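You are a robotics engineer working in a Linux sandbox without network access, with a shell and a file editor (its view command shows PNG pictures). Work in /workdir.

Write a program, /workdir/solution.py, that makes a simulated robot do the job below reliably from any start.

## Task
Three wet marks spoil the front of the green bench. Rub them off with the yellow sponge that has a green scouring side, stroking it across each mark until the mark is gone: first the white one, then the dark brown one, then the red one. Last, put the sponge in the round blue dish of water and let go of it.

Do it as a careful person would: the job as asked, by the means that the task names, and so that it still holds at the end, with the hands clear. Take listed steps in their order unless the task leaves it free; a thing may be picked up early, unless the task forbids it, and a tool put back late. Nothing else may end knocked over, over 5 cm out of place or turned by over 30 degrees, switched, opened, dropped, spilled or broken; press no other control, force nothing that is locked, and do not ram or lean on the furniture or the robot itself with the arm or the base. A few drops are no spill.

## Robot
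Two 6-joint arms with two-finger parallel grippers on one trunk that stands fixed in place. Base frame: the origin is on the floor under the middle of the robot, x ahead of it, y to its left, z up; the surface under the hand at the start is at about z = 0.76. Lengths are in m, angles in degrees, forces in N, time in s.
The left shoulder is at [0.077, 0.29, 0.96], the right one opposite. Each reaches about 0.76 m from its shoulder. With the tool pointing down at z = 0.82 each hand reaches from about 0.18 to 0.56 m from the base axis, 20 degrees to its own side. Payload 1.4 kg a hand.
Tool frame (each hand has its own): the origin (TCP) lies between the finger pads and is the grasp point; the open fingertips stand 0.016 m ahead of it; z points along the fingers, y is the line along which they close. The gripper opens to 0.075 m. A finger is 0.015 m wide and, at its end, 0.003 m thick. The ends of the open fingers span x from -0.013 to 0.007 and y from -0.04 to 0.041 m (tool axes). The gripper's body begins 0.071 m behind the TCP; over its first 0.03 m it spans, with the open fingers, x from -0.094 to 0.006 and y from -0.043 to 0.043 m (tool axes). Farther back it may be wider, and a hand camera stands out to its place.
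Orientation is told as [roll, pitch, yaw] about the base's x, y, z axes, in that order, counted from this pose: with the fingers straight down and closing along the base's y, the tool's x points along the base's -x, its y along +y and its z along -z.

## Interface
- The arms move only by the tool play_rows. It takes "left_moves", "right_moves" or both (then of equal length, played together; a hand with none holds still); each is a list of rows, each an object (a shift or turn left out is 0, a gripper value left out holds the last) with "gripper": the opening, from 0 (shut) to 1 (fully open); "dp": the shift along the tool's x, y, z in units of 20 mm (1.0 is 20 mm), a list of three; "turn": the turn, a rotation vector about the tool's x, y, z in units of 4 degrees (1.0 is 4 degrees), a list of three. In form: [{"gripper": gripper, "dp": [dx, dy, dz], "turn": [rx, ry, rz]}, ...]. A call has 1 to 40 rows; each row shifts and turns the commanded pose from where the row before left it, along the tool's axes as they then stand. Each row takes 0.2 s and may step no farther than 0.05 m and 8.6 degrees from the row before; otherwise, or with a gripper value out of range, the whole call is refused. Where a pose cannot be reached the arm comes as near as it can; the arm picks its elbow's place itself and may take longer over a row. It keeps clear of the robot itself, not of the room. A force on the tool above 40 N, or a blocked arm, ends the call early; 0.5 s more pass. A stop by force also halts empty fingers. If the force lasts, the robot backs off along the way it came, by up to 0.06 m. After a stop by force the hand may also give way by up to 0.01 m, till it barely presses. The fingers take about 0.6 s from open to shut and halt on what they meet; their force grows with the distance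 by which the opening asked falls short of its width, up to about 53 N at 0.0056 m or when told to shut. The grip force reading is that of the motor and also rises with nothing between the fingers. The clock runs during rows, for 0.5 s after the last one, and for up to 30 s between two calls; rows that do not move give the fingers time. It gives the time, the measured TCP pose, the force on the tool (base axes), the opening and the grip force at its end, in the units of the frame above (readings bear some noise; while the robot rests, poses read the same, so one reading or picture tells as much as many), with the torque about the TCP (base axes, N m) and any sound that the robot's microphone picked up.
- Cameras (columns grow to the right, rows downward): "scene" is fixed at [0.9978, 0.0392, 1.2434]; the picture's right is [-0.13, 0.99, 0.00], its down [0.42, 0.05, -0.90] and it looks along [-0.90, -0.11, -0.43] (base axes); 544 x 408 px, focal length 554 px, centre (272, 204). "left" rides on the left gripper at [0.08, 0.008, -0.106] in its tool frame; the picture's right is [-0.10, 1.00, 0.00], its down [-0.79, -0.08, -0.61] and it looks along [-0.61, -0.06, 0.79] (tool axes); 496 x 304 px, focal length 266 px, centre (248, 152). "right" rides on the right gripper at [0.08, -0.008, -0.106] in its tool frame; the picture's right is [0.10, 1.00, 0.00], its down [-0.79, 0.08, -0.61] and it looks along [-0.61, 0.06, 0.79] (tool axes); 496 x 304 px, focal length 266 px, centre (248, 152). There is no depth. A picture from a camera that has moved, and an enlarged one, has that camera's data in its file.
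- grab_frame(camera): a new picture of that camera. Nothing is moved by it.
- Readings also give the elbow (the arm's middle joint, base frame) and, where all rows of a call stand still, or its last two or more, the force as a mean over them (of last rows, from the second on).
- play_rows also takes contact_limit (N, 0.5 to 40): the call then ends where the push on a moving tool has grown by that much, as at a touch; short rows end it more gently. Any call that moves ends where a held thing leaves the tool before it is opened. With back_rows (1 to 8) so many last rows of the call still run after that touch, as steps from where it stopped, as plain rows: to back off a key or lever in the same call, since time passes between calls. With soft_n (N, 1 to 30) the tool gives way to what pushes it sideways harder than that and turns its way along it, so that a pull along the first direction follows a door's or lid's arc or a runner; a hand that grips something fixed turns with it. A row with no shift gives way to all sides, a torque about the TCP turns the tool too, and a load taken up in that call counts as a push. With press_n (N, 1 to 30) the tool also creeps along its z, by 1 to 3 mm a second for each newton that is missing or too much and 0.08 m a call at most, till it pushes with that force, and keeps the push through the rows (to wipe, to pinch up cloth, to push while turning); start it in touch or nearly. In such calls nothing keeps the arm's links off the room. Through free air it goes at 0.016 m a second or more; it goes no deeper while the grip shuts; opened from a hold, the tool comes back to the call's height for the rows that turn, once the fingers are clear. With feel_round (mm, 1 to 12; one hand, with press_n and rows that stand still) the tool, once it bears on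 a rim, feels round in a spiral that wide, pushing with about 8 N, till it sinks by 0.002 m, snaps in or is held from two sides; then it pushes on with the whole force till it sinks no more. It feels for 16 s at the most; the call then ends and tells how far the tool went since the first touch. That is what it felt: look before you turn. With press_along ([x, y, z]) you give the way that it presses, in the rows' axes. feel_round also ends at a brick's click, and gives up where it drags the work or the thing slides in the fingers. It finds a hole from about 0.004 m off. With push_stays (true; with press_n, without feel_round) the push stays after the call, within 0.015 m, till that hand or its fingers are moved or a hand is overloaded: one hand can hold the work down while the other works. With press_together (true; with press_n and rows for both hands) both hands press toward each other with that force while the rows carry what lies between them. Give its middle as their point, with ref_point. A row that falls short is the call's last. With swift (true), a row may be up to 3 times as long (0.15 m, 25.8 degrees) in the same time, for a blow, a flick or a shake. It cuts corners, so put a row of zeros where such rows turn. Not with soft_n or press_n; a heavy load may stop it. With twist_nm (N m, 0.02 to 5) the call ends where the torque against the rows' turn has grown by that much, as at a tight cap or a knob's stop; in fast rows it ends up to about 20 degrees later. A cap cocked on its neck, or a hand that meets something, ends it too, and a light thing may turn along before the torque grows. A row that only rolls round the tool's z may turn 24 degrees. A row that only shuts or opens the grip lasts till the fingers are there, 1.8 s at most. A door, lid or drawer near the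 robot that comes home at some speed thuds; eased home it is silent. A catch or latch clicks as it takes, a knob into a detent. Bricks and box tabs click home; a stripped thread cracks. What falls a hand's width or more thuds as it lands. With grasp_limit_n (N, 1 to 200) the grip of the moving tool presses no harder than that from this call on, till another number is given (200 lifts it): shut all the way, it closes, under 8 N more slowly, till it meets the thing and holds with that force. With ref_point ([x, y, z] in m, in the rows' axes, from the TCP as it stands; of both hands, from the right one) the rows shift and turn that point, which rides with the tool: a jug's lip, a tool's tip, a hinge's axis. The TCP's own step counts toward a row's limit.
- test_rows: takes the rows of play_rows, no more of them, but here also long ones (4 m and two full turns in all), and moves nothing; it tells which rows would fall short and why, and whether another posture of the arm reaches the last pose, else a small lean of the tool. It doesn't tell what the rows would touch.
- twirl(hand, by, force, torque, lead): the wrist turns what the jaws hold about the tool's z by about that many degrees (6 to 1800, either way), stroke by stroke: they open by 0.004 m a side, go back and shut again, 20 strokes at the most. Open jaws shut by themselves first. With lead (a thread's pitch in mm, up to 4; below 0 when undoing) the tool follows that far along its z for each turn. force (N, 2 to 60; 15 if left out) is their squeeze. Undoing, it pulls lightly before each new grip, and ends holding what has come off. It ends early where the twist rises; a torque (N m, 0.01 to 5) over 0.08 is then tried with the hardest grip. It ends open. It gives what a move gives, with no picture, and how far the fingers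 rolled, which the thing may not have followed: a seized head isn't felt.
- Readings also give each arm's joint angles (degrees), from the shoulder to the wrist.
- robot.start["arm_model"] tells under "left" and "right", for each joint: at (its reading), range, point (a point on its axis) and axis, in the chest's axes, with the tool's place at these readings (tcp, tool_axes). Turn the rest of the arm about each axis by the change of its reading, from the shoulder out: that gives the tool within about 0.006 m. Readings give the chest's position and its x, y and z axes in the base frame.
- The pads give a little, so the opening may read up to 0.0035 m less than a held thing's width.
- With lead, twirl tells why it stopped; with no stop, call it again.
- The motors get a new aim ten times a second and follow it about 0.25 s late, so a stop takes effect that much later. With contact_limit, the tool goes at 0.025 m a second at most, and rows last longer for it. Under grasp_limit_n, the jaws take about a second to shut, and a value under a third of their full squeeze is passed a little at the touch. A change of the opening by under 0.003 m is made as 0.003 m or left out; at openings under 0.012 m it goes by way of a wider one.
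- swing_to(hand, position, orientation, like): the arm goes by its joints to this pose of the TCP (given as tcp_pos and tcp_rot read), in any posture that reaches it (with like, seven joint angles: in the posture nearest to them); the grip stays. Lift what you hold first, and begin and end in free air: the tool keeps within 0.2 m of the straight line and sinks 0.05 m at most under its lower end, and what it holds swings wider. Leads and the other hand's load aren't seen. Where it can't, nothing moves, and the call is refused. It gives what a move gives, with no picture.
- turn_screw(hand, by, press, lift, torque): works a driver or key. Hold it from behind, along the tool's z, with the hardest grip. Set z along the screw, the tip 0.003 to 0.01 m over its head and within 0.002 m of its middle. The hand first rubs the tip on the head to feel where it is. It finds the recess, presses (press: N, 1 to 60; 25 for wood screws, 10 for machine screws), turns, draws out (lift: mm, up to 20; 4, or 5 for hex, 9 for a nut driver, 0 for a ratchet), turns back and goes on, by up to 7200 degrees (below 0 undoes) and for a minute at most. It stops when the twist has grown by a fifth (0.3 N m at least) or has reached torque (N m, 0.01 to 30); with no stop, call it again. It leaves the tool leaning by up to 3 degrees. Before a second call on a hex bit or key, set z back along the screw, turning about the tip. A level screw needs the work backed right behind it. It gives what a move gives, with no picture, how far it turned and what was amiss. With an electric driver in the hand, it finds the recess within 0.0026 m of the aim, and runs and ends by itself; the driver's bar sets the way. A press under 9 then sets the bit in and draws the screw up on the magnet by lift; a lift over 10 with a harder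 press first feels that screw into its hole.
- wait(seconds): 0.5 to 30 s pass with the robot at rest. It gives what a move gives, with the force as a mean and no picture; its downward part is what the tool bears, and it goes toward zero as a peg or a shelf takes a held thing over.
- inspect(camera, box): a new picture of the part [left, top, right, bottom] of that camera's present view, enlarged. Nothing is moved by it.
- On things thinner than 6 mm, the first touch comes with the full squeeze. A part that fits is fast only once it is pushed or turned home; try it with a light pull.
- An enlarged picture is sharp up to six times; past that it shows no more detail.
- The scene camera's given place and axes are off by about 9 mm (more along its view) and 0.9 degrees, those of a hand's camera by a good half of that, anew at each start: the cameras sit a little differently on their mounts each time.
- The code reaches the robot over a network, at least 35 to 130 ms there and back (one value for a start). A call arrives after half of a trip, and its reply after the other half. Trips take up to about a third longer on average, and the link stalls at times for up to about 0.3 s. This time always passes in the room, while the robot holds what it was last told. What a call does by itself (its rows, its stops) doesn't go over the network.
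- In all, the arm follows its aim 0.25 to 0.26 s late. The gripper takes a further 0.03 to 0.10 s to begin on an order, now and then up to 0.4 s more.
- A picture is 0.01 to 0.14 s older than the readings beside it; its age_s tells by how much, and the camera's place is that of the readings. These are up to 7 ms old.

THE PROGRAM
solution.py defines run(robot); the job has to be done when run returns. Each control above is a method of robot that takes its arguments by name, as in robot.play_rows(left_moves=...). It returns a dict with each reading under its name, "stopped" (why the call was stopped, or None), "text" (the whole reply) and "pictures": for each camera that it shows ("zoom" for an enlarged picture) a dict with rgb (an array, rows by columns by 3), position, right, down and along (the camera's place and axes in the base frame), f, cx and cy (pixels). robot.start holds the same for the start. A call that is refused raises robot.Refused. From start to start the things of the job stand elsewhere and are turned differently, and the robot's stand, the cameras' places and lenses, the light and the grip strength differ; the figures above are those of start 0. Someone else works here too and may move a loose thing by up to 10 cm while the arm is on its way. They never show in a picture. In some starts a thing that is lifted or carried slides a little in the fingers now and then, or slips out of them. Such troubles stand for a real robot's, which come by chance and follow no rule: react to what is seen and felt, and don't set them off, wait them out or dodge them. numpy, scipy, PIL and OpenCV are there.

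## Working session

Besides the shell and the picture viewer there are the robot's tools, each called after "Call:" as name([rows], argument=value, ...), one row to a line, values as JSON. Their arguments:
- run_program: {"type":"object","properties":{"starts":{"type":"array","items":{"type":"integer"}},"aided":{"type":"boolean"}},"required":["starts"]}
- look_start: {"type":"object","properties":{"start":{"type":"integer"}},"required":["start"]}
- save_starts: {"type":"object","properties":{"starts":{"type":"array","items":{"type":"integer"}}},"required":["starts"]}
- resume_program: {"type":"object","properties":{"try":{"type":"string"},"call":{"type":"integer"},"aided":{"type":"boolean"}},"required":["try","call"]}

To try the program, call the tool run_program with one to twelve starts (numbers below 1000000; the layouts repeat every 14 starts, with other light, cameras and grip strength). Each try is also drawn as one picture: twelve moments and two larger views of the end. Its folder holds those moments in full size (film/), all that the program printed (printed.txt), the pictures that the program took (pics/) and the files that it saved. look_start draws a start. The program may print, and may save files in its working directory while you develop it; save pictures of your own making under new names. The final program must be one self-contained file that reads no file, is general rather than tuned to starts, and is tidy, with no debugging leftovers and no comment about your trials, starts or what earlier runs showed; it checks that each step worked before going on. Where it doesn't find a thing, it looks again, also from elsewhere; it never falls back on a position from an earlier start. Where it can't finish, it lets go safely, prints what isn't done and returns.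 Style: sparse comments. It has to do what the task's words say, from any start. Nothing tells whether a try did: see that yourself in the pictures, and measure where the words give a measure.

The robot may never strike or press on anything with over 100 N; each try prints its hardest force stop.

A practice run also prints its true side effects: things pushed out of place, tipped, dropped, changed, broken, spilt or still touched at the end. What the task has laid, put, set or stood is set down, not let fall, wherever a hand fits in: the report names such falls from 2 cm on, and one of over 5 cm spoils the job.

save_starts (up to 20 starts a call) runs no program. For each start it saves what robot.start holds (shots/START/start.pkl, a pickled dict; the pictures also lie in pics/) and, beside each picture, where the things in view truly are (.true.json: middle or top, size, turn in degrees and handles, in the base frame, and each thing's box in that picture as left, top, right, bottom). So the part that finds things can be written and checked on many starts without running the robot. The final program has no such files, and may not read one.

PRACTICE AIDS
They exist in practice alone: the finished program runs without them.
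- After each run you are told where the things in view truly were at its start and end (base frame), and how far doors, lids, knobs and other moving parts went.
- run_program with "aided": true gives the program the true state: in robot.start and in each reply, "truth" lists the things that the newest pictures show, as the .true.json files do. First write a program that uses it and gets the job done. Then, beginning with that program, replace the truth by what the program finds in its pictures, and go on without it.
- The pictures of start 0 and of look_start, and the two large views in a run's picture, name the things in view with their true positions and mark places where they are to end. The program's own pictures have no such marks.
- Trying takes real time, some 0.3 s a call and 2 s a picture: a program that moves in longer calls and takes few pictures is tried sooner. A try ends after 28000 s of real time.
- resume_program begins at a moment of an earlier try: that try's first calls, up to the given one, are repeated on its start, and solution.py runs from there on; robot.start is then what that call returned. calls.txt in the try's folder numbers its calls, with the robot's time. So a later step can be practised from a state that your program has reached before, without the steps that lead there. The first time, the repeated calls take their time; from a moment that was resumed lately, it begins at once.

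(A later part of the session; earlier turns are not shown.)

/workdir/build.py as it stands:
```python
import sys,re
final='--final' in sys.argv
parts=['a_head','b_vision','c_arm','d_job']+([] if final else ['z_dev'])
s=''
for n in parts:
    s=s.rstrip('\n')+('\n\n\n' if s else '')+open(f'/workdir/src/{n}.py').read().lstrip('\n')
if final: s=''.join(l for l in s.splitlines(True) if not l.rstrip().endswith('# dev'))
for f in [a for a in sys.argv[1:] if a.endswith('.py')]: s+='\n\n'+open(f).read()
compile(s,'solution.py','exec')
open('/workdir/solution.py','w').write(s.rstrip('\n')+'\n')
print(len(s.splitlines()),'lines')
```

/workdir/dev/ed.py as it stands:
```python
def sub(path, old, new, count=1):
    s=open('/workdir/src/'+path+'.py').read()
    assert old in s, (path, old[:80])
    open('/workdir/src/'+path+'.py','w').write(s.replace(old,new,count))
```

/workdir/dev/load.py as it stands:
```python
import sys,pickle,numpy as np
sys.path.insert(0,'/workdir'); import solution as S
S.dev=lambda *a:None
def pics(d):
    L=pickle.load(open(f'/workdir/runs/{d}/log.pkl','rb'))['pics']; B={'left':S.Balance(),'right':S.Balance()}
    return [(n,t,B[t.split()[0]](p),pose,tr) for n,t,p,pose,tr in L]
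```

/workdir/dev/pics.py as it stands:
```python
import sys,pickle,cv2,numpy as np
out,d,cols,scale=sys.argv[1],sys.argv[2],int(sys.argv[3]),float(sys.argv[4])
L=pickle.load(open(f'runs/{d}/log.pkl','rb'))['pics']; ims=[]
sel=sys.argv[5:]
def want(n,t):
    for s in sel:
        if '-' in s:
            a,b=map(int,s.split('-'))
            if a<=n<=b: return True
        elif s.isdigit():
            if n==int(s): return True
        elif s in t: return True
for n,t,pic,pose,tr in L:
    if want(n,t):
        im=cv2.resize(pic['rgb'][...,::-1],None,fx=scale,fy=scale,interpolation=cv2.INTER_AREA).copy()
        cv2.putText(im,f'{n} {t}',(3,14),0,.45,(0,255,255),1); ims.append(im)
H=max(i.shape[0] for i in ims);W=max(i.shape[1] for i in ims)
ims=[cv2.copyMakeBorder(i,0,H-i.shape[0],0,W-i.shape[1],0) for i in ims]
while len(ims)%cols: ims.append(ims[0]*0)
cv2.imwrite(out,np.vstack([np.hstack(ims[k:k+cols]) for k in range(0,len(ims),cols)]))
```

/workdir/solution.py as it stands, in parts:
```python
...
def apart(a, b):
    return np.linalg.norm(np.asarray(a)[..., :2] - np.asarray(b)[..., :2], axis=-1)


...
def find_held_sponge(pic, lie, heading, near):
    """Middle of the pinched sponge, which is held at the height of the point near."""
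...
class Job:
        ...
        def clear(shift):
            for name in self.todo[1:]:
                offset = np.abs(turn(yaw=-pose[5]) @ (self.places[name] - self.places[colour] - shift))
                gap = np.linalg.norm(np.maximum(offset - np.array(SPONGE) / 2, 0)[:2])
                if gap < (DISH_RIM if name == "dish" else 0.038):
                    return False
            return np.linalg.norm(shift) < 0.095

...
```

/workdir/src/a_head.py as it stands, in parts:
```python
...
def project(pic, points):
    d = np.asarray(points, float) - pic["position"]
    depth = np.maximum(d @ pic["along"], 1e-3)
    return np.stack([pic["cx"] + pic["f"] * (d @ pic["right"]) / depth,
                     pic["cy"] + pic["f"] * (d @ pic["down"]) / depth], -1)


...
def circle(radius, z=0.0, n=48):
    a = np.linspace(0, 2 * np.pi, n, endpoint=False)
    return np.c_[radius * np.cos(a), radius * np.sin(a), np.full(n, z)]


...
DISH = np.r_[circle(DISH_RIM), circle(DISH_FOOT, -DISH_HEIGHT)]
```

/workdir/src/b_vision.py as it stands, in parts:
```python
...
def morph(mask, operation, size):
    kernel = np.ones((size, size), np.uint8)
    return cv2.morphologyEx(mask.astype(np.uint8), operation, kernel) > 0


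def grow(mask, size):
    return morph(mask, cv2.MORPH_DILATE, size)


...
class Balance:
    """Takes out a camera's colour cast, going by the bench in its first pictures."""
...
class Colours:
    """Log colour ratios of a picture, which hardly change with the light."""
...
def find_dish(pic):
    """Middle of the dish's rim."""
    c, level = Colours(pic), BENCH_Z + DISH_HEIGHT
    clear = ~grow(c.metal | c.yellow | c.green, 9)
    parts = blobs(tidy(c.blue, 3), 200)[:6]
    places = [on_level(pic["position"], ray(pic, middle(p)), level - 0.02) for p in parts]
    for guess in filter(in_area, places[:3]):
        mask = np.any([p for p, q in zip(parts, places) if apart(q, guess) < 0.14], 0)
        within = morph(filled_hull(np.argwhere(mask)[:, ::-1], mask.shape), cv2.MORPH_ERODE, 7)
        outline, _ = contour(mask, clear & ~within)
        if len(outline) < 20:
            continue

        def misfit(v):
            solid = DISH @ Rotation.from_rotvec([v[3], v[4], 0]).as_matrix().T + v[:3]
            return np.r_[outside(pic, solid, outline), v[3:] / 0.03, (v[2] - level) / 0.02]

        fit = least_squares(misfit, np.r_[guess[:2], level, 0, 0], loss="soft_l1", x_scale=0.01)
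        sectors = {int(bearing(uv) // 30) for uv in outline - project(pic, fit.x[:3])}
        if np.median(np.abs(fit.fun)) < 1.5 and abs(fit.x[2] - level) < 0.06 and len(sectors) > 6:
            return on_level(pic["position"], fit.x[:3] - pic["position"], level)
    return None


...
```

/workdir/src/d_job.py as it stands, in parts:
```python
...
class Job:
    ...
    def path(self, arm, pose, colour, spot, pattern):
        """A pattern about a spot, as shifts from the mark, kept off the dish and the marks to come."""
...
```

```bash
cd /workdir && for s in 196 197 198 201 202 204 205 206 207 208 213 214; do echo == $s; grep -E "STOP|DISH MOVED|EXTRA|END|lost|dish shifted|in dish|left behind" runs/029_start$s/log.txt | cut -c1-130; grep "held fit" runs/029_start$s/log.txt | awk '{printf "%s ", $NF}'; echo; done
```

```text
== 196
[28 28.1] STOP left stopped in row 3 (left hand): the held thing left the tool; the commanded pose is now the measured one [] [  0
[252 275.7] left behind 0.20907025
[257 282.7] in dish 0.38966078357741896 None
[258 286.2] END [] 0 788
0.84 0.79 0.82 0.8 0.82 0.84 0.73 0.85 0.7 0.72 0.71 0.74 0.68 0.72 0.79 0.81 0.57 0.82 0.8 0.64 0.77 0.73 0.64 0.64 
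== 197
[30 28.1] STOP left stopped in row 1 (left hand): the held thing left the tool; the commanded pose is now the measured one [] [  0
[82 85.5] STOP left stopped in row 5 (left hand): the held thing left the tool; the commanded pose is now the measured one [] [  0
[181 196.2] STOP left stopped in row 5 (left hand): the held thing left the tool; the commanded pose is now the measured one [] [ 
[200 219.7] STOP left stopped in row 6 (left hand): the held thing left the tool; the commanded pose is now the measured one [] [ 
[219 242.8] STOP left stopped in row 5 (left hand): the held thing left the tool; the commanded pose is now the measured one [] [ 
[242 270.3] STOP left stopped in row 5 (left hand): the held thing left the tool; the commanded pose is now the measured one [] [ 
[275 300.2] left behind 0.14205408
[278 306.5] STOP right None ['right hand out of reach, approached as far as the arm can: row 1 (row 1: joint 4 at its end (1 is at
[278 306.5] EXTRA {'right hand out of reach, approached as far as the arm can': 'row 1 (row 1: joint 4 at its end (1 is at the sho
[280 306.5] in dish 0.35695128061540277 None
[281 310.2] END [] 0 883
0.83 0.8 0.77 0.86 0.83 0.79 0.82 0.83 0.77 0.83 0.82 0.8 0.8 0.82 0.76 0.79 0.73 0.75 0.7 0.76 0.74 0.77 0.73 0.63 0.59 
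== 198
[26 25.0] STOP left stopped in row 3 (left hand): the held thing left the tool; the commanded pose is now the measured one [] [  0
[279 331.0] left behind 0.3089139
[336 386.3] left behind 0.35418043
[342 396.0] in dish 0.41233451727478204 None
[343 399.8] END [] 0 1136
0.68 0.62 0.67 0.68 0.69 0.71 0.69 0.63 0.71 0.67 0.7 0.71 0.69 0.73 0.7 0.71 0.68 0.67 0.63 0.7 0.66 0.71 0.69 0.71 0.71 
== 201
[28 27.8] STOP left stopped in row 1 (left hand): the held thing left the tool; the commanded pose is now the measured one [] [  0
[246 255.8] left behind 0.27801594
[249 260.8] END ['white', 'brown', 'red', 'dish'] 20 794
0.31 0.17 0.14 0.16 0.08 0.16 0.15 0.15 0.14 0.15 0.07 0.08 0.14 0.0 0.16 0.14 0.14 0.16 0.16 0.12 0.1 
== 202
[244 282.4] left behind 0.29860255
[292 328.4] left behind 0.08266859
[298 334.0] in dish 0.4112342061893426 None
[299 337.5] END [] 0 938
0.71 0.7 0.72 0.73 0.73 0.73 0.74 0.75 0.74 0.76 0.76 0.8 0.74 0.78 0.79 0.77 0.78 0.78 0.76 0.78 0.77 0.75 0.76 
== 204
[205 247.0] left behind 0.15023987
[234 276.0] STOP right stopped in row 2 (right hand): the held thing left the tool; the commanded pose is now the measured one [] 
[367 430.1] DISH MOVED [0.503, -0.302, 0.787] [0.508, -0.302, 0.787]
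[377 438.3] left behind 0.031101074
[385 447.6] in dish 0.365852494990936 None
[386 451.9] END [] 3 1204
0.24 0.35 0.55 0.17 0.64 0.25 0.67 0.17 0.63 0.67 0.66 0.48 0.1 0.35 0.65 0.66 0.53 0.66 0.75 0.76 0.75 0.74 0.81 0.75 0.74 0.81 0.86 0.87 0.9 0.87 0.86 0.88 0.78 0.8 
== 205
[346 367.3] left behind -0.010961191
[352 378.6] in dish 0.43196240661900553 None
[353 381.7] END [] 0 1123
0.67 0.72 0.69 0.72 0.7 0.73 0.71 0.72 0.7 0.72 0.74 0.72 0.72 0.73 0.72 0.69 0.71 0.71 0.69 0.71 0.72 0.76 0.75 0.65 0.77 0.75 0.68 0.77 0.67 0.76 0.69 0.76 0.67 0.68 
== 206
[167 185.9] left behind 0.29349017
[190 210.8] STOP right stopped in row 2 (right hand): the held thing left the tool; the commanded pose is now the measured one [] 
[362 411.0] DISH MOVED [0.475, -0.302, 0.787] [0.48, -0.302, 0.787]
[372 419.0] left behind 0.03321669
[378 424.5] in dish 0.32505853060314394 None
[379 428.5] END [] 0 1238
0.57 0.57 0.6 0.57 0.58 0.56 0.58 0.56 0.58 0.61 0.56 0.56 0.58 0.58 0.57 0.6 0.71 0.72 0.71 0.73 0.78 0.77 0.76 0.76 0.76 0.76 0.75 0.76 0.75 0.76 0.75 0.64 0.66 
== 207
[28 27.7] STOP left stopped in row 3 (left hand): the held thing left the tool; the commanded pose is now the measured one [] [  0
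[298 334.0] left behind 0.29392192
[315 353.3] STOP right stopped in row 3 (right hand): the held thing left the tool; the commanded pose is now the measured one [] 
[348 381.5] left behind 0.19456413
[354 386.8] in dish 0.3979205618131242 None
[355 390.5] END [] 0 1132
0.68 0.67 0.69 0.69 0.68 0.69 0.66 0.68 0.68 0.69 0.67 0.69 0.69 0.68 0.69 0.69 0.69 0.68 0.68 0.68 0.67 0.69 0.69 0.73 0.75 0.73 0.74 0.72 0.73 0.73 0.73 0.78 0.77 
== 208
[29 29.6] STOP left stopped in row 1 (left hand): the held thing left the tool; the commanded pose is now the measured one [] [  0
[291 334.1] left behind 0.08913456
[362 402.0] left behind 0.24157234
[370 408.9] in dish 0.3638645249920744 None
[371 412.2] END [] 1 1167
0.62 0.62 0.62 0.7 0.63 0.71 0.66 0.7 0.64 0.69 0.63 0.7 0.64 0.71 0.66 0.69 0.64 0.71 0.74 0.74 0.73 0.69 0.72 0.73 0.73 0.68 0.7 
== 213
[25 25.9] STOP left stopped in row 2 (left hand): the held thing left the tool; the commanded pose is now the measured one [] [  0
[281 314.3] left behind -0.022911653
[287 326.5] in dish 0.3674417115039713 None
[288 330.3] END [] 0 976
0.74 0.71 0.7 0.72 0.69 0.69 0.67 0.73 0.68 0.74 0.75 0.74 0.75 0.75 0.76 0.77 0.79 0.7 0.78 0.67 0.77 0.66 0.67 
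== 214
[122 136.6] left behind 0.2848645
[371 416.4] DISH MOVED [0.497, -0.307, 0.787] [0.502, -0.307, 0.787]
[381 424.3] left behind 0.056220967
[387 429.9] in dish 0.3711118387202395 None
[388 433.8] END [] 0 1178
0.66 0.64 0.65 0.66 0.67 0.65 0.68 0.64 0.73 0.72 0.75 0.71 0.73 0.75 0.71 0.75 0.77 0.75 0.78 0.76 0.76 0.76 0.75 0.76 0.75 0.74 0.76 0.74 0.74 0.76 0.72 0.76 0.72 0.7 
```

```bash
cd /workdir && cat > dev/held.py <<'E'
import sys,pickle,cv2,numpy as np
sys.path.insert(0,'/workdir'); import solution as S
ims=[]
for a in sys.argv[2:]:
    d,ns=a.split(':'); ns=[int(n) for n in ns.split(',')]
    for n,t,p,pose,tr in pickle.load(open(f'runs/{d}/log.pkl','rb'))['pics']:
        if n in ns:
            c=S.Colours(p); im=p['rgb'][...,::-1].copy(); m=im//3
            m[c.yellow]=(0,255,255); m[c.green]=(0,200,0); m[c.metal]=(200,0,200)
            cv2.putText(im,f'{d} {n}',(3,14),0,.45,(0,255,255),1)
            x=np.hstack([im,m]); ims.append(cv2.resize(x,(900,int(900*x.shape[0]/x.shape[1]))))
H=max(i.shape[0] for i in ims); ims=[cv2.copyMakeBorder(i,0,H-i.shape[0],0,0,0) for i in ims]
if len(ims)%2: ims.append(ims[0]*0)
cv2.imwrite(sys.argv[1],np.vstack([np.hstack(ims[k:k+2]) for k in range(0,len(ims),2)]))
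E
python dev/held.py /tmp/h.png 029_start201:39,41,71,36 029_start204:37,60,69,136
```

```text
(no output)
```

View /tmp/h.png

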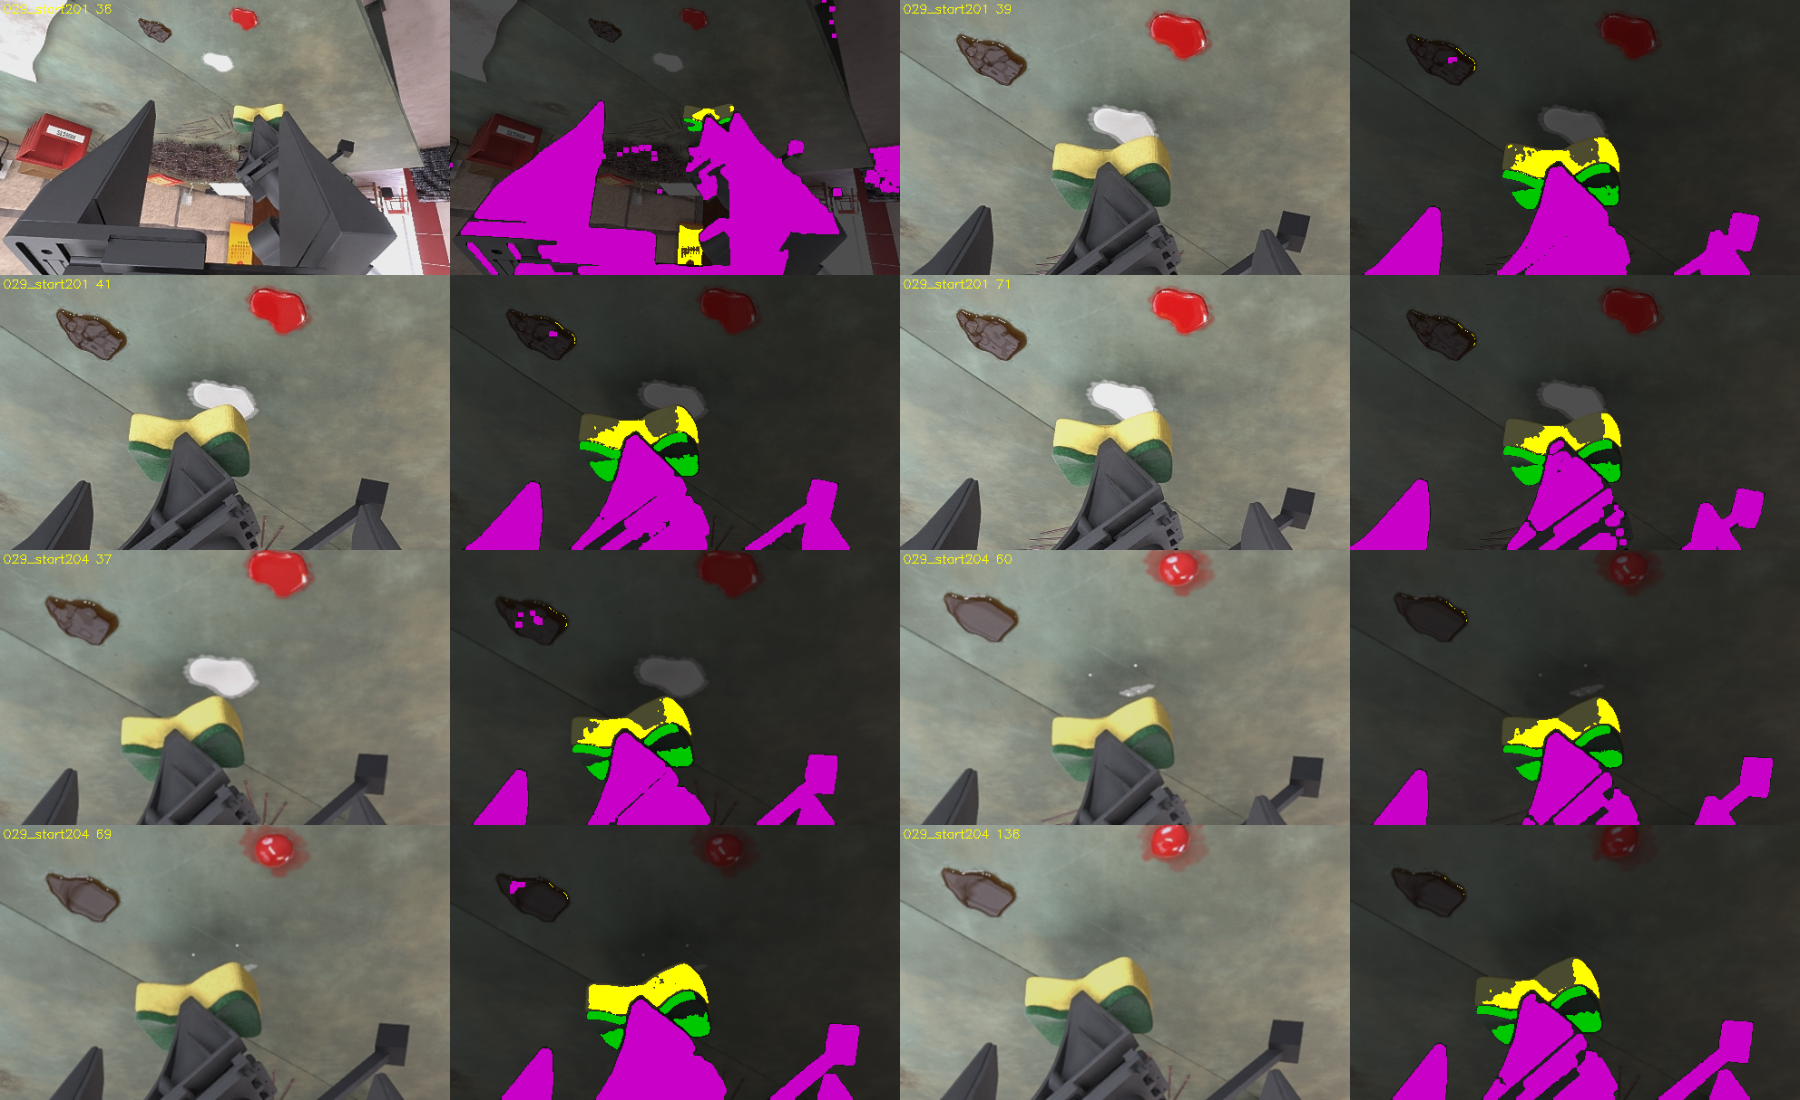

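```bash
cd /workdir && cat > /tmp/y.py <<'E'
import sys,pickle,cv2,numpy as np
sys.path.insert(0,'/workdir'); import solution as S
for d,ns in (('029_start201',(41,71)),('029_start204',(60,136,69)),('029_start206',range(36,45))):
    for n,t,p,pose,tr in pickle.load(open(f'runs/{d}/log.pkl','rb'))['pics']:
        if n in ns:
            c=S.Colours(p); r,g,b=np.moveaxis(c.log,2,0); y=np.minimum(r,g)-b
            m=S.morph((y>0.25)&(r-g<0.29)&(g-r<.1),cv2.MORPH_ERODE,5)
            if m.sum()<20: continue
            print(d,n,p['rgb'].max((0,1)),m.sum(),np.percentile(y[m],[1,10,50,90]).round(2),np.median(p['rgb'][m&(y<.5)],0),np.median(p['rgb'][m&(y>.5)],0), 'bench y',np.percentile(y[~S.grow(m,15)],[50,90,99]).round(2), np.median(p['rgb'],(0,1)))
E
python /tmp/y.py; cat dev/ev_scene.py; ls shots | wc -l; du -sh runs
```

```text
029_start201 41 [235 235 235] 3152 [0.4  0.43 0.49 0.6 ] [235. 230. 145.] [210. 190. 105.] bench y [0.05 0.12 0.15] [127. 127. 112.]
029_start201 71 [235 235 235] 3097 [0.34 0.36 0.47 0.59] [235. 235. 156.] [224. 203. 112.] bench y [0.05 0.12 0.15] [141. 141. 125.]
029_start204 60 [223 223 223] 3231 [0.4  0.42 0.5  0.58] [223. 223. 140.] [222. 211. 118.] bench y [0.06 0.12 0.14] [134. 134. 119.]
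029_start204 69 [223 223 206] 3365 [0.47 0.51 0.54 0.59] [223. 215. 129.] [222. 208. 117.] bench y [0.06 0.12 0.15] [118. 117. 104.]
029_start204 136 [223 223 223] 3449 [0.39 0.42 0.49 0.59] [223. 223. 141.] [222. 209. 116.] bench y [0.06 0.12 0.15] [133. 132. 118.]
029_start206 37 [241 241 241] 539 [0.35 0.51 0.56 0.59] [225.  198.5 123. ] [221. 196. 108.] bench y [0.01 0.1  0.3 ] [129. 127. 115.]
029_start206 38 [241 241 241] 3923 [0.51 0.56 0.58 0.6 ] [207. 189. 115.] [197.  176.5  95. ] bench y [0.05 0.11 0.15] [112. 115. 104.]
029_start206 40 [241 241 241] 4223 [0.51 0.55 0.57 0.61] [224.5 203.  123.5] [212. 190. 105.] bench y [0.05 0.11 0.14] [117. 118. 106.]
029_start206 42 [241 241 241] 4069 [0.5  0.54 0.57 0.61] [229. 209. 124.] [214. 192. 107.] bench y [0.05 0.11 0.14] [119. 119. 107.]
import sys,os,json; sys.path.insert(0,'dev')
from load import *
from collections import Counter
C=Counter(); E={'sponge':[],'dish':[]}
for s in sorted(map(int,os.listdir('shots'))):
    P=pickle.load(open(f'shots/{s}/start.pkl','rb'))['pictures']; T=json.load(open(f'shots/{s}/pics/000_scene.true.json'))
    T=T if isinstance(T,list) else T.get('things',T)
    tr={('dish' if 'dish' in x['name'] else x['name']):np.array(x['centre']) for x in T}
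    for bal in (0,1):
        p=S.Balance()(P['scene']) if bal else P['scene']
        f=S.sightings(p); names=[n for n,_,_ in f]
        for n in set(names): C[bal,n]+=1
        C[bal,'extra']+=len(names)-len(set(names))
        if bal:
            for n,q,w in f:
                if n in tr: E[n].append(S.apart(q,tr[n]))
            miss={'white','brown','red','sponge','dish'}-set(names)
            if miss: print(s,miss,end='; ')
print(); print(sorted(C.items())); print({k:np.percentile(v,[50,90,100]) for k,v in E.items()})
80
3.1G	runs
```

```bash
cd /workdir && cat dev/ed.py && python - <<'E'
import sys; sys.path.insert(0,'dev')
from ed import sub
sub('b_vision','''        self.yellow = (np.minimum(r, g) - b > 0.5) & (g - r < 0.1) & (r - g < 0.29)
''','''        overexposed = r > r.max() - 0.06
        self.yellow = (np.minimum(r, g) - b > 0.45 - 0.25 * overexposed) & (g - r < 0.1) & (r - g < 0.29)
''')
E
cp solution.py /tmp/old_solution.py; python dev/ev_scene.py; python build.py; python dev/ev_scene.py
cat > dev/ev_held.py <<'E'
import sys,re,pickle,numpy as np,glob
sys.path.insert(0,'/workdir'); import solution as S
out=[]; S.dev=lambda *a: out.append(a)
def arr(s): return np.array(s.split(),float)
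for d in sys.argv[1:]:
    L=open(f'{d}/log.txt').read().split('\n'); P={n:p for n,t,p,_,_ in pickle.load(open(f'{d}/log.pkl','rb'))['pics']}
    res=[]
    for k,l in enumerate(L):
        m=re.match(r'\[(\d+) \S+\] held fit \[(.*?)\] \[(.*?)\] (\S+)',l)
        if not m: continue
        t=[x for x in L[k:] if ' touch ' in x or ' hover ' in x][:1] or [x for x in L if ' gripped ' in x]
        if 'start201' in d: t=None
        head=arr(re.search(r'\] (?:touch|hover|gripped) \w+ \[(.*?)\]',t[0]).group(1))[5] if t else -22
        out.clear(); q=S.find_held_sponge(P[int(m.group(1))],'flat',head,arr(m.group(3)))
        res.append((float(m.group(4)),out[-1][-1] if out else -1,S.apart(out[-1][1],arr(m.group(2))) if out else 1))
    res=np.array(res); print(d,len(res),'old min',res[:,0].min(),'new min',res[:,1].min().round(2),'shift mm',(1000*np.percentile(res[:,2],[50,90,100])).round(1))
E
python dev/ev_held.py runs/028* runs/029*
```

```text
def sub(path, old, new, count=1):
    s=open('/workdir/src/'+path+'.py').read()
    assert old in s, (path, old[:80])
    open('/workdir/src/'+path+'.py','w').write(s.replace(old,new,count))
1 {'brown'}; 5 {'brown', 'red'}; 7 {'brown'}; 9 {'brown', 'red'}; 11 {'brown', 'red'}; 13 {'brown', 'red'}; 15 {'brown'}; 100 {'sponge'}; 102 {'brown'}; 108 {'brown', 'red'}; 111 {'brown'}; 113 {'red'}; 124 {'brown', 'red'}; 129 {'brown'}; 139 {'red'}; 147 {'brown'}; 148 {'red'}; 150 {'brown', 'red'}; 151 {'red'}; 152 {'red'}; 
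[((0, 'brown'), 64), ((0, 'dish'), 80), ((0, 'extra'), 2), ((0, 'red'), 67), ((0, 'sponge'), 80), ((0, 'white'), 78), ((1, 'brown'), 66), ((1, 'dish'), 80), ((1, 'extra'), 3), ((1, 'red'), 68), ((1, 'sponge'), 79), ((1, 'white'), 80)]
{'sponge': array([0.0212, 0.0447, 0.0846]), 'dish': array([0.0222, 0.0487, 0.1693])}
1367 lines
1 {'brown'}; 5 {'red', 'brown'}; 7 {'brown'}; 9 {'red', 'brown'}; 11 {'red', 'brown'}; 13 {'red', 'brown'}; 15 {'brown'}; 102 {'brown'}; 108 {'red', 'brown'}; 111 {'brown'}; 113 {'red'}; 124 {'red', 'brown'}; 129 {'brown'}; 139 {'red'}; 147 {'brown'}; 148 {'red'}; 150 {'red', 'brown'}; 151 {'red'}; 152 {'red'}; 
[((0, 'brown'), 64), ((0, 'dish'), 80), ((0, 'extra'), 2), ((0, 'red'), 67), ((0, 'sponge'), 80), ((0, 'white'), 78), ((1, 'brown'), 66), ((1, 'dish'), 80), ((1, 'extra'), 3), ((1, 'red'), 68), ((1, 'sponge'), 80), ((1, 'white'), 80)]
{'sponge': array([0.0195, 0.044 , 0.0846]), 'dish': array([0.0222, 0.0487, 0.1693])}
runs/028_start105 33 old min 0.57 new min 0.28 shift mm [ 1.   1.4 22.9]
runs/028_start119 36 old min 0.65 new min 0.37 shift mm [ 1.1  2.2 21.7]
runs/028_start153 24 old min 0.5 new min 0.36 shift mm [ 0.9  3.  20.2]
runs/028_start31 21 old min 0.74 new min 0.28 shift mm [ 0.7  2.7 12.7]
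runs/028_start32 33 old min 0.64 new min 0.22 shift mm [ 0.7  1.7 34. ]
runs/028_start41 25 old min 0.63 new min 0.39 shift mm [ 0.8  2.2 21.7]
runs/029_start196 24 old min 0.57 new min 0.53 shift mm [ 1.6  4.5 13.5]
runs/029_start197 25 old min 0.59 new min 0.65 shift mm [1.  3.  5.3]
runs/029_start198 25 old min 0.62 new min 0.19 shift mm [ 0.8  2.8 37.3]
runs/029_start201 21 old min 0.0 new min 0.72 shift mm [ 6.   7.7 16.8]
runs/029_start202 23 old min 0.7 new min 0.22 shift mm [ 1.   3.4 35.9]
runs/029_start204 34 old min 0.1 new min 0.49 shift mm [1.2 7.3 8.2]
runs/029_start205 34 old min 0.65 new min 0.24 shift mm [ 0.7  2.  23.9]
runs/029_start206 33 old min 0.56 new min 0.24 shift mm [ 0.8  1.7 36.9]
runs/029_start207 33 old min 0.66 new min 0.17 shift mm [ 1.1  4.8 30.6]
runs/029_start208 27 old min 0.62 new min 0.28 shift mm [ 1.   1.4 26.6]
runs/029_start213 23 old min 0.66 new min 0.22 shift mm [ 0.8  1.5 12. ]
runs/029_start214 34 old min 0.64 new min 0.12 shift mm [ 0.7  1.5 15.4]
```

```bash
cd /workdir && python - <<'E'
s=open('dev/ev_held.py').read()
s=s.replace("t=[x for x in L[k:] if ' touch ' in x or ' hover ' in x][:1] or","t=[x for x in L[k-1:] if ' touch ' in x or ' hover ' in x][:1] or")
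open('dev/ev_held.py','w').write(s)
E
python dev/ev_held.py runs/028* runs/029*
cat > /tmp/d.py <<'E'
import sys,os,json,cv2; sys.path.insert(0,'dev')
from load import *
ims=[]
for s in sorted(map(int,os.listdir('shots'))):
    P=pickle.load(open(f'shots/{s}/start.pkl','rb'))['pictures']; T=json.load(open(f'shots/{s}/pics/000_scene.true.json'))
    T=T if isinstance(T,list) else T.get('things',T)
    tr={('dish' if 'dish' in x['name'] else x['name']):np.array(x['centre']) for x in T}
    p=S.Balance()(P['scene']); q=S.find_dish(p)
    if S.apart(q,tr['dish'])>0.055:
        print(s,q,tr['dish']); im=p['rgb'][...,::-1].copy(); m=im//2; m[S.Colours(p).blue]=(255,0,0)
        for uv in S.project(p,q+S.circle(S.DISH_RIM)): cv2.circle(m,tuple(map(int,uv)),1,(0,255,255))
        ims.append(np.hstack([im,m]))
cv2.imwrite('/tmp/d.png',np.vstack(ims))
E
python /tmp/d.py
```

```text
runs/028_start105 33 old min 0.57 new min 0.61 shift mm [1.  1.2 1.4]
runs/028_start119 36 old min 0.65 new min 0.7 shift mm [1. 2. 4.]
runs/028_start153 24 old min 0.5 new min 0.57 shift mm [0.9 2.2 3.1]
runs/028_start31 21 old min 0.74 new min 0.77 shift mm [0.6 3.2 3.7]
runs/028_start32 33 old min 0.64 new min 0.71 shift mm [0.7 1.7 3.6]
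runs/028_start41 25 old min 0.63 new min 0.7 shift mm [0.8 1.4 2.7]
runs/029_start196 24 old min 0.57 new min 0.64 shift mm [1.3 3.3 4.9]
runs/029_start197 25 old min 0.59 new min 0.65 shift mm [0.6 1.7 3.5]
runs/029_start198 25 old min 0.62 new min 0.69 shift mm [0.6 2.2 3.3]
runs/029_start201 21 old min 0.0 new min 0.72 shift mm [ 6.   7.7 16.8]
runs/029_start202 23 old min 0.7 new min 0.75 shift mm [1.1 2.3 3.4]
runs/029_start204 34 old min 0.1 new min 0.71 shift mm [1.1 7.3 8.2]
runs/029_start205 34 old min 0.65 new min 0.74 shift mm [0.7 2.  2.5]
runs/029_start206 33 old min 0.56 new min 0.59 shift mm [0.6 1.4 4.6]
runs/029_start207 33 old min 0.66 new min 0.7 shift mm [1.1 4.8 6.9]
runs/029_start208 27 old min 0.62 new min 0.69 shift mm [1.  1.4 1.8]
runs/029_start213 23 old min 0.66 new min 0.69 shift mm [0.6 1.1 1.5]
runs/029_start214 34 old min 0.64 new min 0.69 shift mm [0.4 1.2 1.5]
108 [ 0.4681 -0.2245  0.814 ] [ 0.472 -0.302  0.787]
118 [ 0.4865 -0.1762  0.814 ] [ 0.457 -0.235  0.787]
124 [ 0.4771 -0.2823  0.814 ] [ 0.516 -0.199  0.787]
139 [ 0.331 -0.322  0.814] [ 0.373 -0.158  0.787]
148 [ 0.4946 -0.358   0.814 ] [ 0.501 -0.302  0.787]
```

View /tmp/d.png

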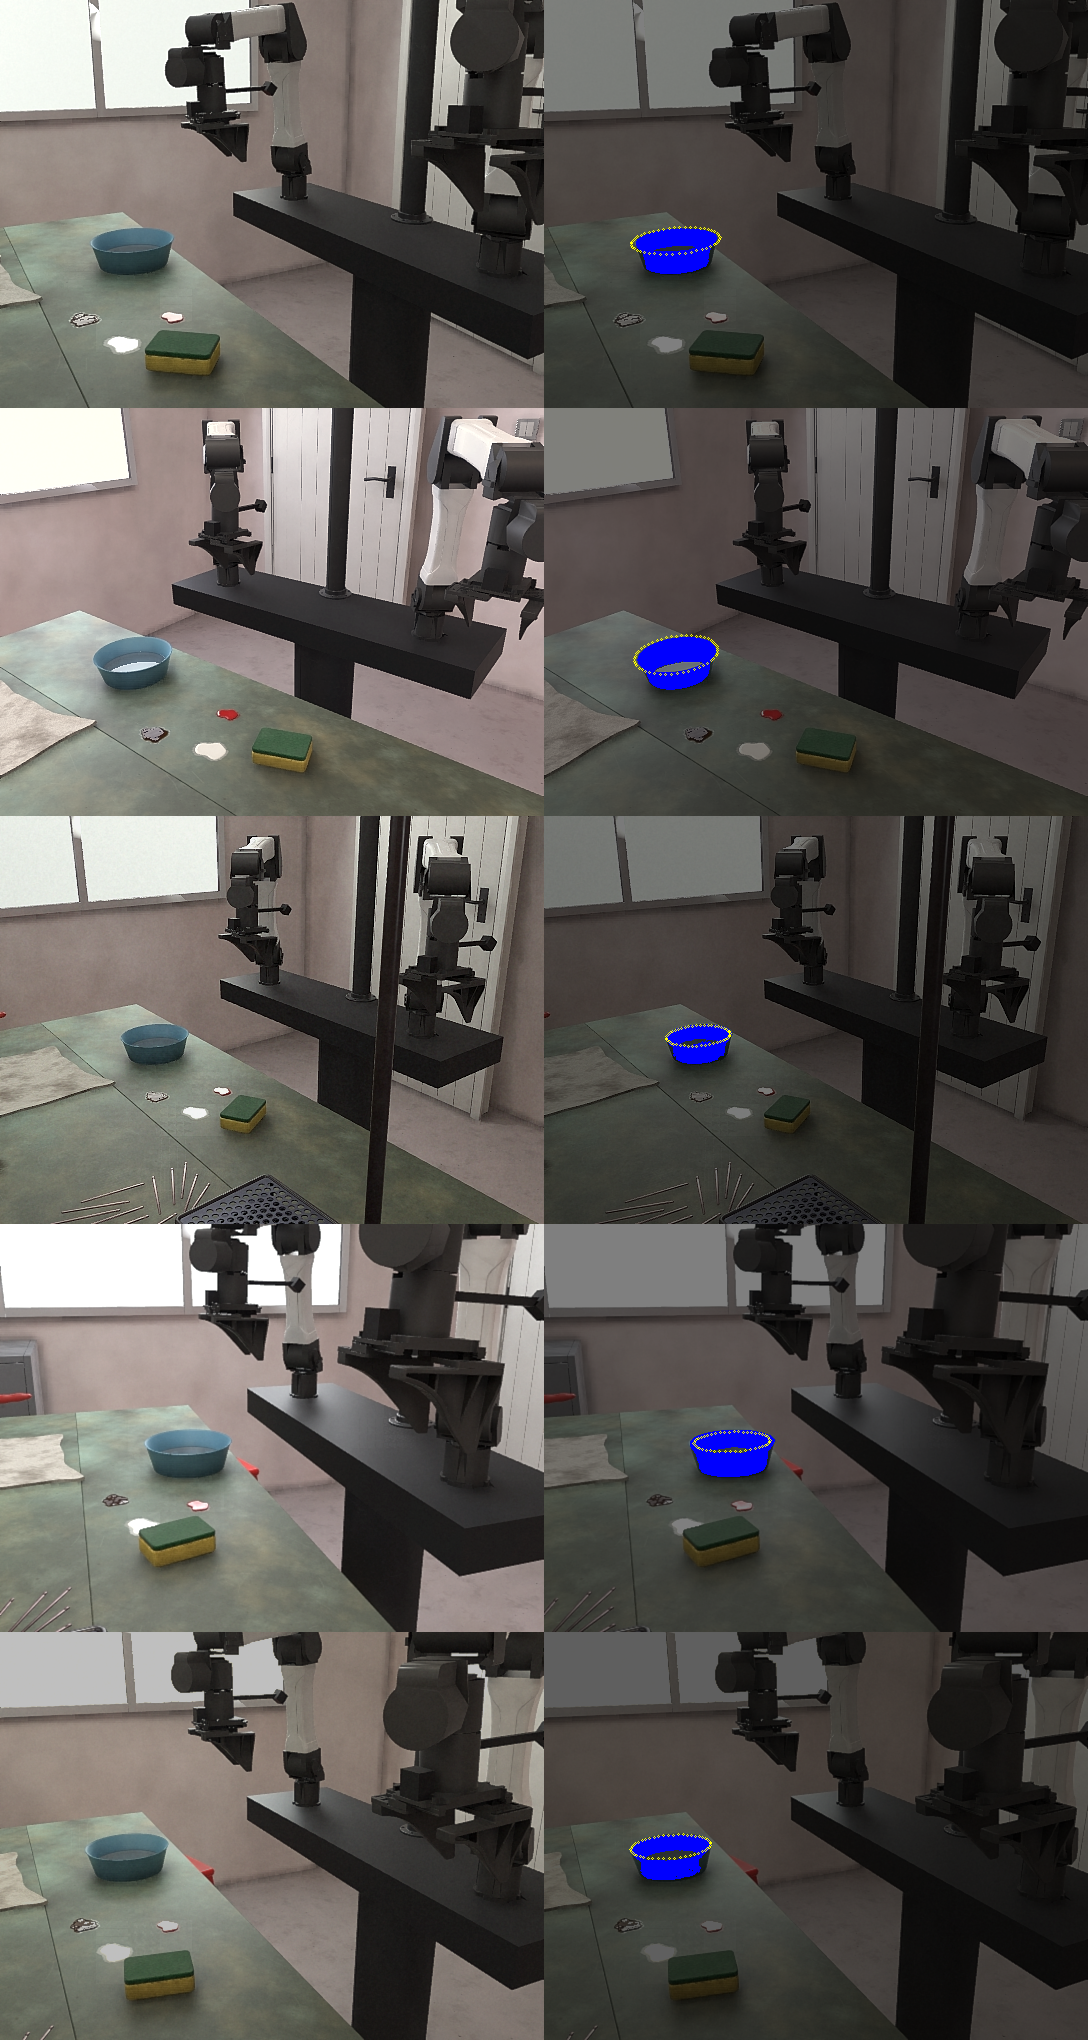

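```bash
cd /workdir && grep -n -B6 -A10 TROUBLE runs/029_start208/log.txt | cut -c1-220; python dev/pics.py /tmp/p.png 029_start208 4 0.9 318-348
```

```text
231-[311 355.0] servo 3 3 [-0.0005  0.001  -0.0003]
232-[311 355.0] servo 4 0 [ 0.0395  0.0012 -0.0033]
233-[314 357.3] refit [ 0.5101 -0.0441  0.7761] [-2.139   1.2748 -9.768 ] 0.93 0.36 3.84 True
234-[314 357.3] servo 4 1 [ 0.003   0.0006 -0.0016]
235-[316 359.4] gripped right [  0.5084  -0.0431   0.7863  -1.7    -19.4    -10.6   ] err [ 0.0051 -0.0042  0.0045] 0.0313 10.2 sponge [0.511, -0.04, 0.777] zs [0.764 0.764 0.766 0.765] rel [ 0.002   0.0035 -0.0093] dish
236-[328 373.3] survey {'sponge': array([ 0.6108, -0.3368,  0.76  ]), 'dish': array([ 0.5125, -0.1963,  0.76  ])}
237:[328 373.3] TROUBLE the dish was not where it was last seen
238-[330 376.6] share [('dish', 'right', 0.0, 12.28)]
239-[331 376.6] overlap 0.82 9.3 0.0311
240-[340 383.6] held fit [ 0.4994 -0.1555  0.8526] [ 0.4923 -0.1542  0.8526] 0.68
241-[340 383.6] miss [-0.0065  0.0028 -0.0386]
242-[342 384.5] held fit [ 0.4963 -0.1537  0.8522] [ 0.4923 -0.1542  0.8522] 0.7
243-[342 384.5] miss [-0.0039  0.0004 -0.0382]
244-[343 384.5] hover right [  0.5081  -0.194    0.866   -1.5    -19.3     13.2   ] err [ 0.0021 -0.006  -0.0053] 0.0311 9.1 sponge [0.512, -0.192, 0.855] zs [0.844 0.843 0.841 0.844] rel [ 0.0043  0.0011 -0.011 ] dish-s
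245-[346 388.1] lowering 0.8176 0.007000000000000006 0.006 0.7933 [-3.3, -1.0, 2.0]
246-[347 389.1] lowering 0.8086 0.006000000000000005 0.007000000000000006 0.7933 [-1.5, -1.1, 1.7]
247-[348 390.0] lowering 0.8014 0.006800000000000028 0.006000000000000005 0.7933 [-0.3, 0.4, 1.8]
```

View /tmp/p.png

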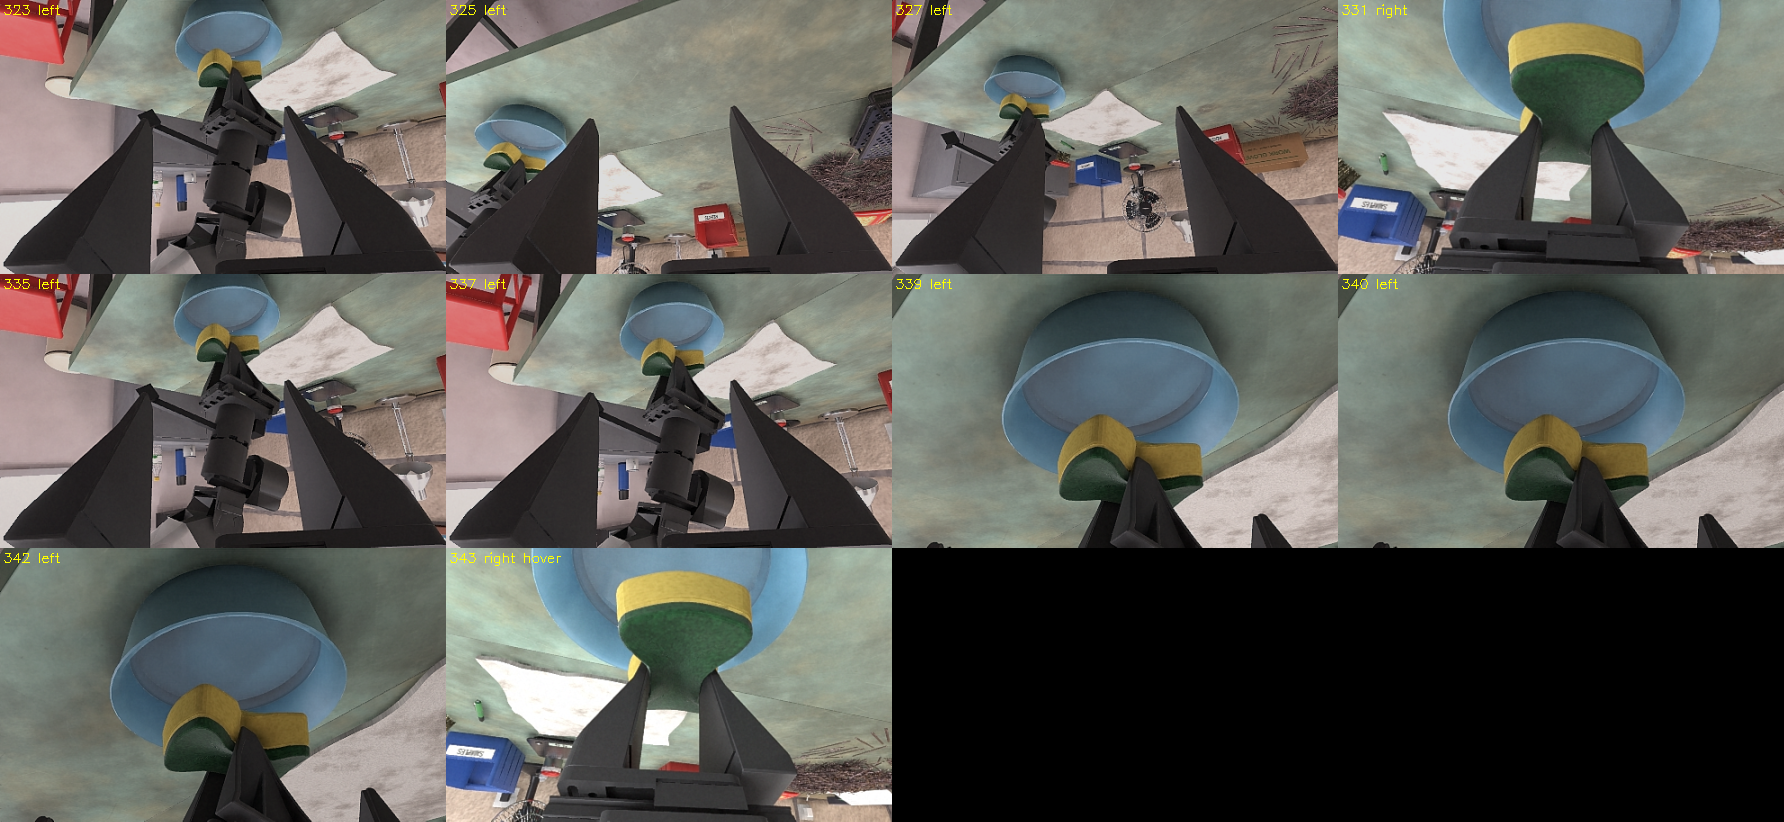

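```bash
cd /workdir && cat > /tmp/d2.py <<'E'
import sys,pickle,cv2,numpy as np,glob,re,inspect
sys.path.insert(0,'/workdir'); import solution as S
src=inspect.getsource(S.find_dish).replace("        if np.median(np.abs(fit.fun))","        OUT.append((np.median(np.abs(fit.fun)).round(2),round(fit.x[2]-level,3),len(sectors),project(pic,fit.x[:3]).round(), project(pic,fit.x[:3]+DISH).min(0).round()))\n        if np.median(np.abs(fit.fun))")
S.OUT=[]; exec(src,S.__dict__)
for d in sorted(glob.glob('runs/02[89]*')):
    L=open(d+'/log.txt').read()
    m=re.search(r'\[(\d+) \S+\] hover',L)
    if not m: continue
    h=int(m.group(1))
    for n,t,p,pose,tr in pickle.load(open(f'{d}/log.pkl','rb'))['pics']:
        if (h-(22 if '208' in d else 10)<n<h or n>h+15) and p['f']<300 and ' ' not in t and t!=re.search(r'hover (\w+)',L).group(1):
            S.OUT.clear(); q=S.find_dish(p); print(d[5:],n,t,q is not None,S.OUT)
E
python /tmp/d2.py
```

```text
028_start105 307 right True [(0.23, 0.008, 9, array([248.,  82.]), array([191.,  19.]))]
028_start105 336 right True [(0.26, 0.009, 12, array([245.,  82.]), array([188.,  19.]))]
028_start119 411 right True [(0.28, 0.007, 9, array([251.,  82.]), array([195.,  20.]))]
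028_start119 437 right True [(0.26, 0.008, 12, array([249.,  82.]), array([193.,  19.]))]
028_start153 267 right True [(0.32, 0.005, 9, array([245.,  77.]), array([187.,  12.]))]
028_start153 294 right True [(0.27, 0.005, 12, array([242.,  73.]), array([184.,   7.]))]
028_start31 239 right True [(0.29, 0.014, 9, array([238.,  83.]), array([181.,  19.]))]
028_start31 265 right True [(0.3, 0.014, 12, array([237.,  83.]), array([179.,  18.]))]
028_start32 377 left True [(0.39, 0.011, 9, array([255.,  85.]), array([199.,  23.]))]
028_start32 405 left True [(0.3, 0.013, 12, array([266., 103.]), array([212.,  45.]))]
028_start32 407 left True [(0.35, 0.013, 12, array([257.,  90.]), array([203.,  32.]))]
028_start41 269 right True [(0.27, 0.002, 9, array([248.,  78.]), array([190.,  12.]))]
028_start41 301 right True [(0.28, 0.002, 12, array([245.,  72.]), array([186.,   4.]))]
029_start196 228 right True [(0.25, 0.012, 9, array([237.,  84.]), array([180.,  20.]))]
029_start196 256 right True [(0.27, 0.013, 12, array([239.,  77.]), array([180.,  11.]))]
029_start197 252 right True [(0.24, 0.005, 9, array([237.,  77.]), array([178.,  12.]))]
029_start197 279 right True [(0.25, 0.005, 12, array([237.,  76.]), array([179.,  11.]))]
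029_start198 309 left True [(0.47, 0.002, 8, array([250.,  75.]), array([196.,  15.]))]
029_start198 341 left True [(0.4, 0.003, 12, array([254.,  89.]), array([200.,  31.]))]
029_start202 270 left True [(0.36, 0.009, 8, array([252.,  85.]), array([198.,  25.]))]
029_start202 297 left True [(0.3, 0.009, 12, array([257.,  87.]), array([203.,  28.]))]
029_start204 351 left True [(0.4, 0.033, 9, array([264., 125.]), array([215.,  75.]))]
029_start204 353 left True [(0.38, 0.033, 9, array([278.,  96.]), array([227.,  41.]))]
029_start204 382 left True [(0.37, 0.027, 12, array([234.,  94.]), array([178.,  34.]))]
029_start204 384 left True [(0.32, 0.028, 12, array([247.,  84.]), array([190.,  22.]))]
029_start205 324 right True [(0.42, 0.012, 9, array([236.,  81.]), array([179.,  18.]))]
029_start205 351 right True [(0.33, 0.011, 12, array([237.,  83.]), array([180.,  20.]))]
029_start206 346 left True [(0.36, -0.011, 9, array([244.,  73.]), array([187.,   9.]))]
029_start206 377 left True [(0.34, -0.01, 12, array([260.,  84.]), array([205.,  23.]))]
029_start207 324 left True [(0.3, 0.011, 8, array([238.,  88.]), array([182.,  28.]))]
029_start207 353 left True [(0.34, 0.013, 12, array([239., 102.]), array([185.,  45.]))]
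029_start208 323 left False [(0.46, -0.025, 6, array([254.,  57.]), array([196., -12.]))]
029_start208 325 left True [(0.34, -0.033, 7, array([ 87., 162.]), array([ 34., 116.]))]
029_start208 327 left True [(0.31, -0.036, 8, array([150., 105.]), array([104.,  61.]))]
029_start208 335 left True [(0.59, -0.025, 7, array([252.,  58.]), array([194., -10.]))]
029_start208 337 left True [(0.33, -0.024, 8, array([251.,  74.]), array([194.,   9.]))]
029_start208 367 left True [(0.34, -0.024, 12, array([259.,  62.]), array([201.,  -5.]))]
029_start208 369 left True [(0.35, -0.025, 12, array([254.,  72.]), array([198.,   9.]))]
029_start213 260 right True [(0.29, 0.012, 9, array([236.,  79.]), array([178.,  13.]))]
029_start213 286 right True [(0.3, 0.013, 12, array([235.,  79.]), array([177.,  13.]))]
029_start214 358 left True [(0.31, 0.006, 9, array([250.,  80.]), array([194.,  18.]))]
029_start214 386 left True [(0.59, -0.005, 12, array([262.,  97.]), array([211.,  41.]))]
```

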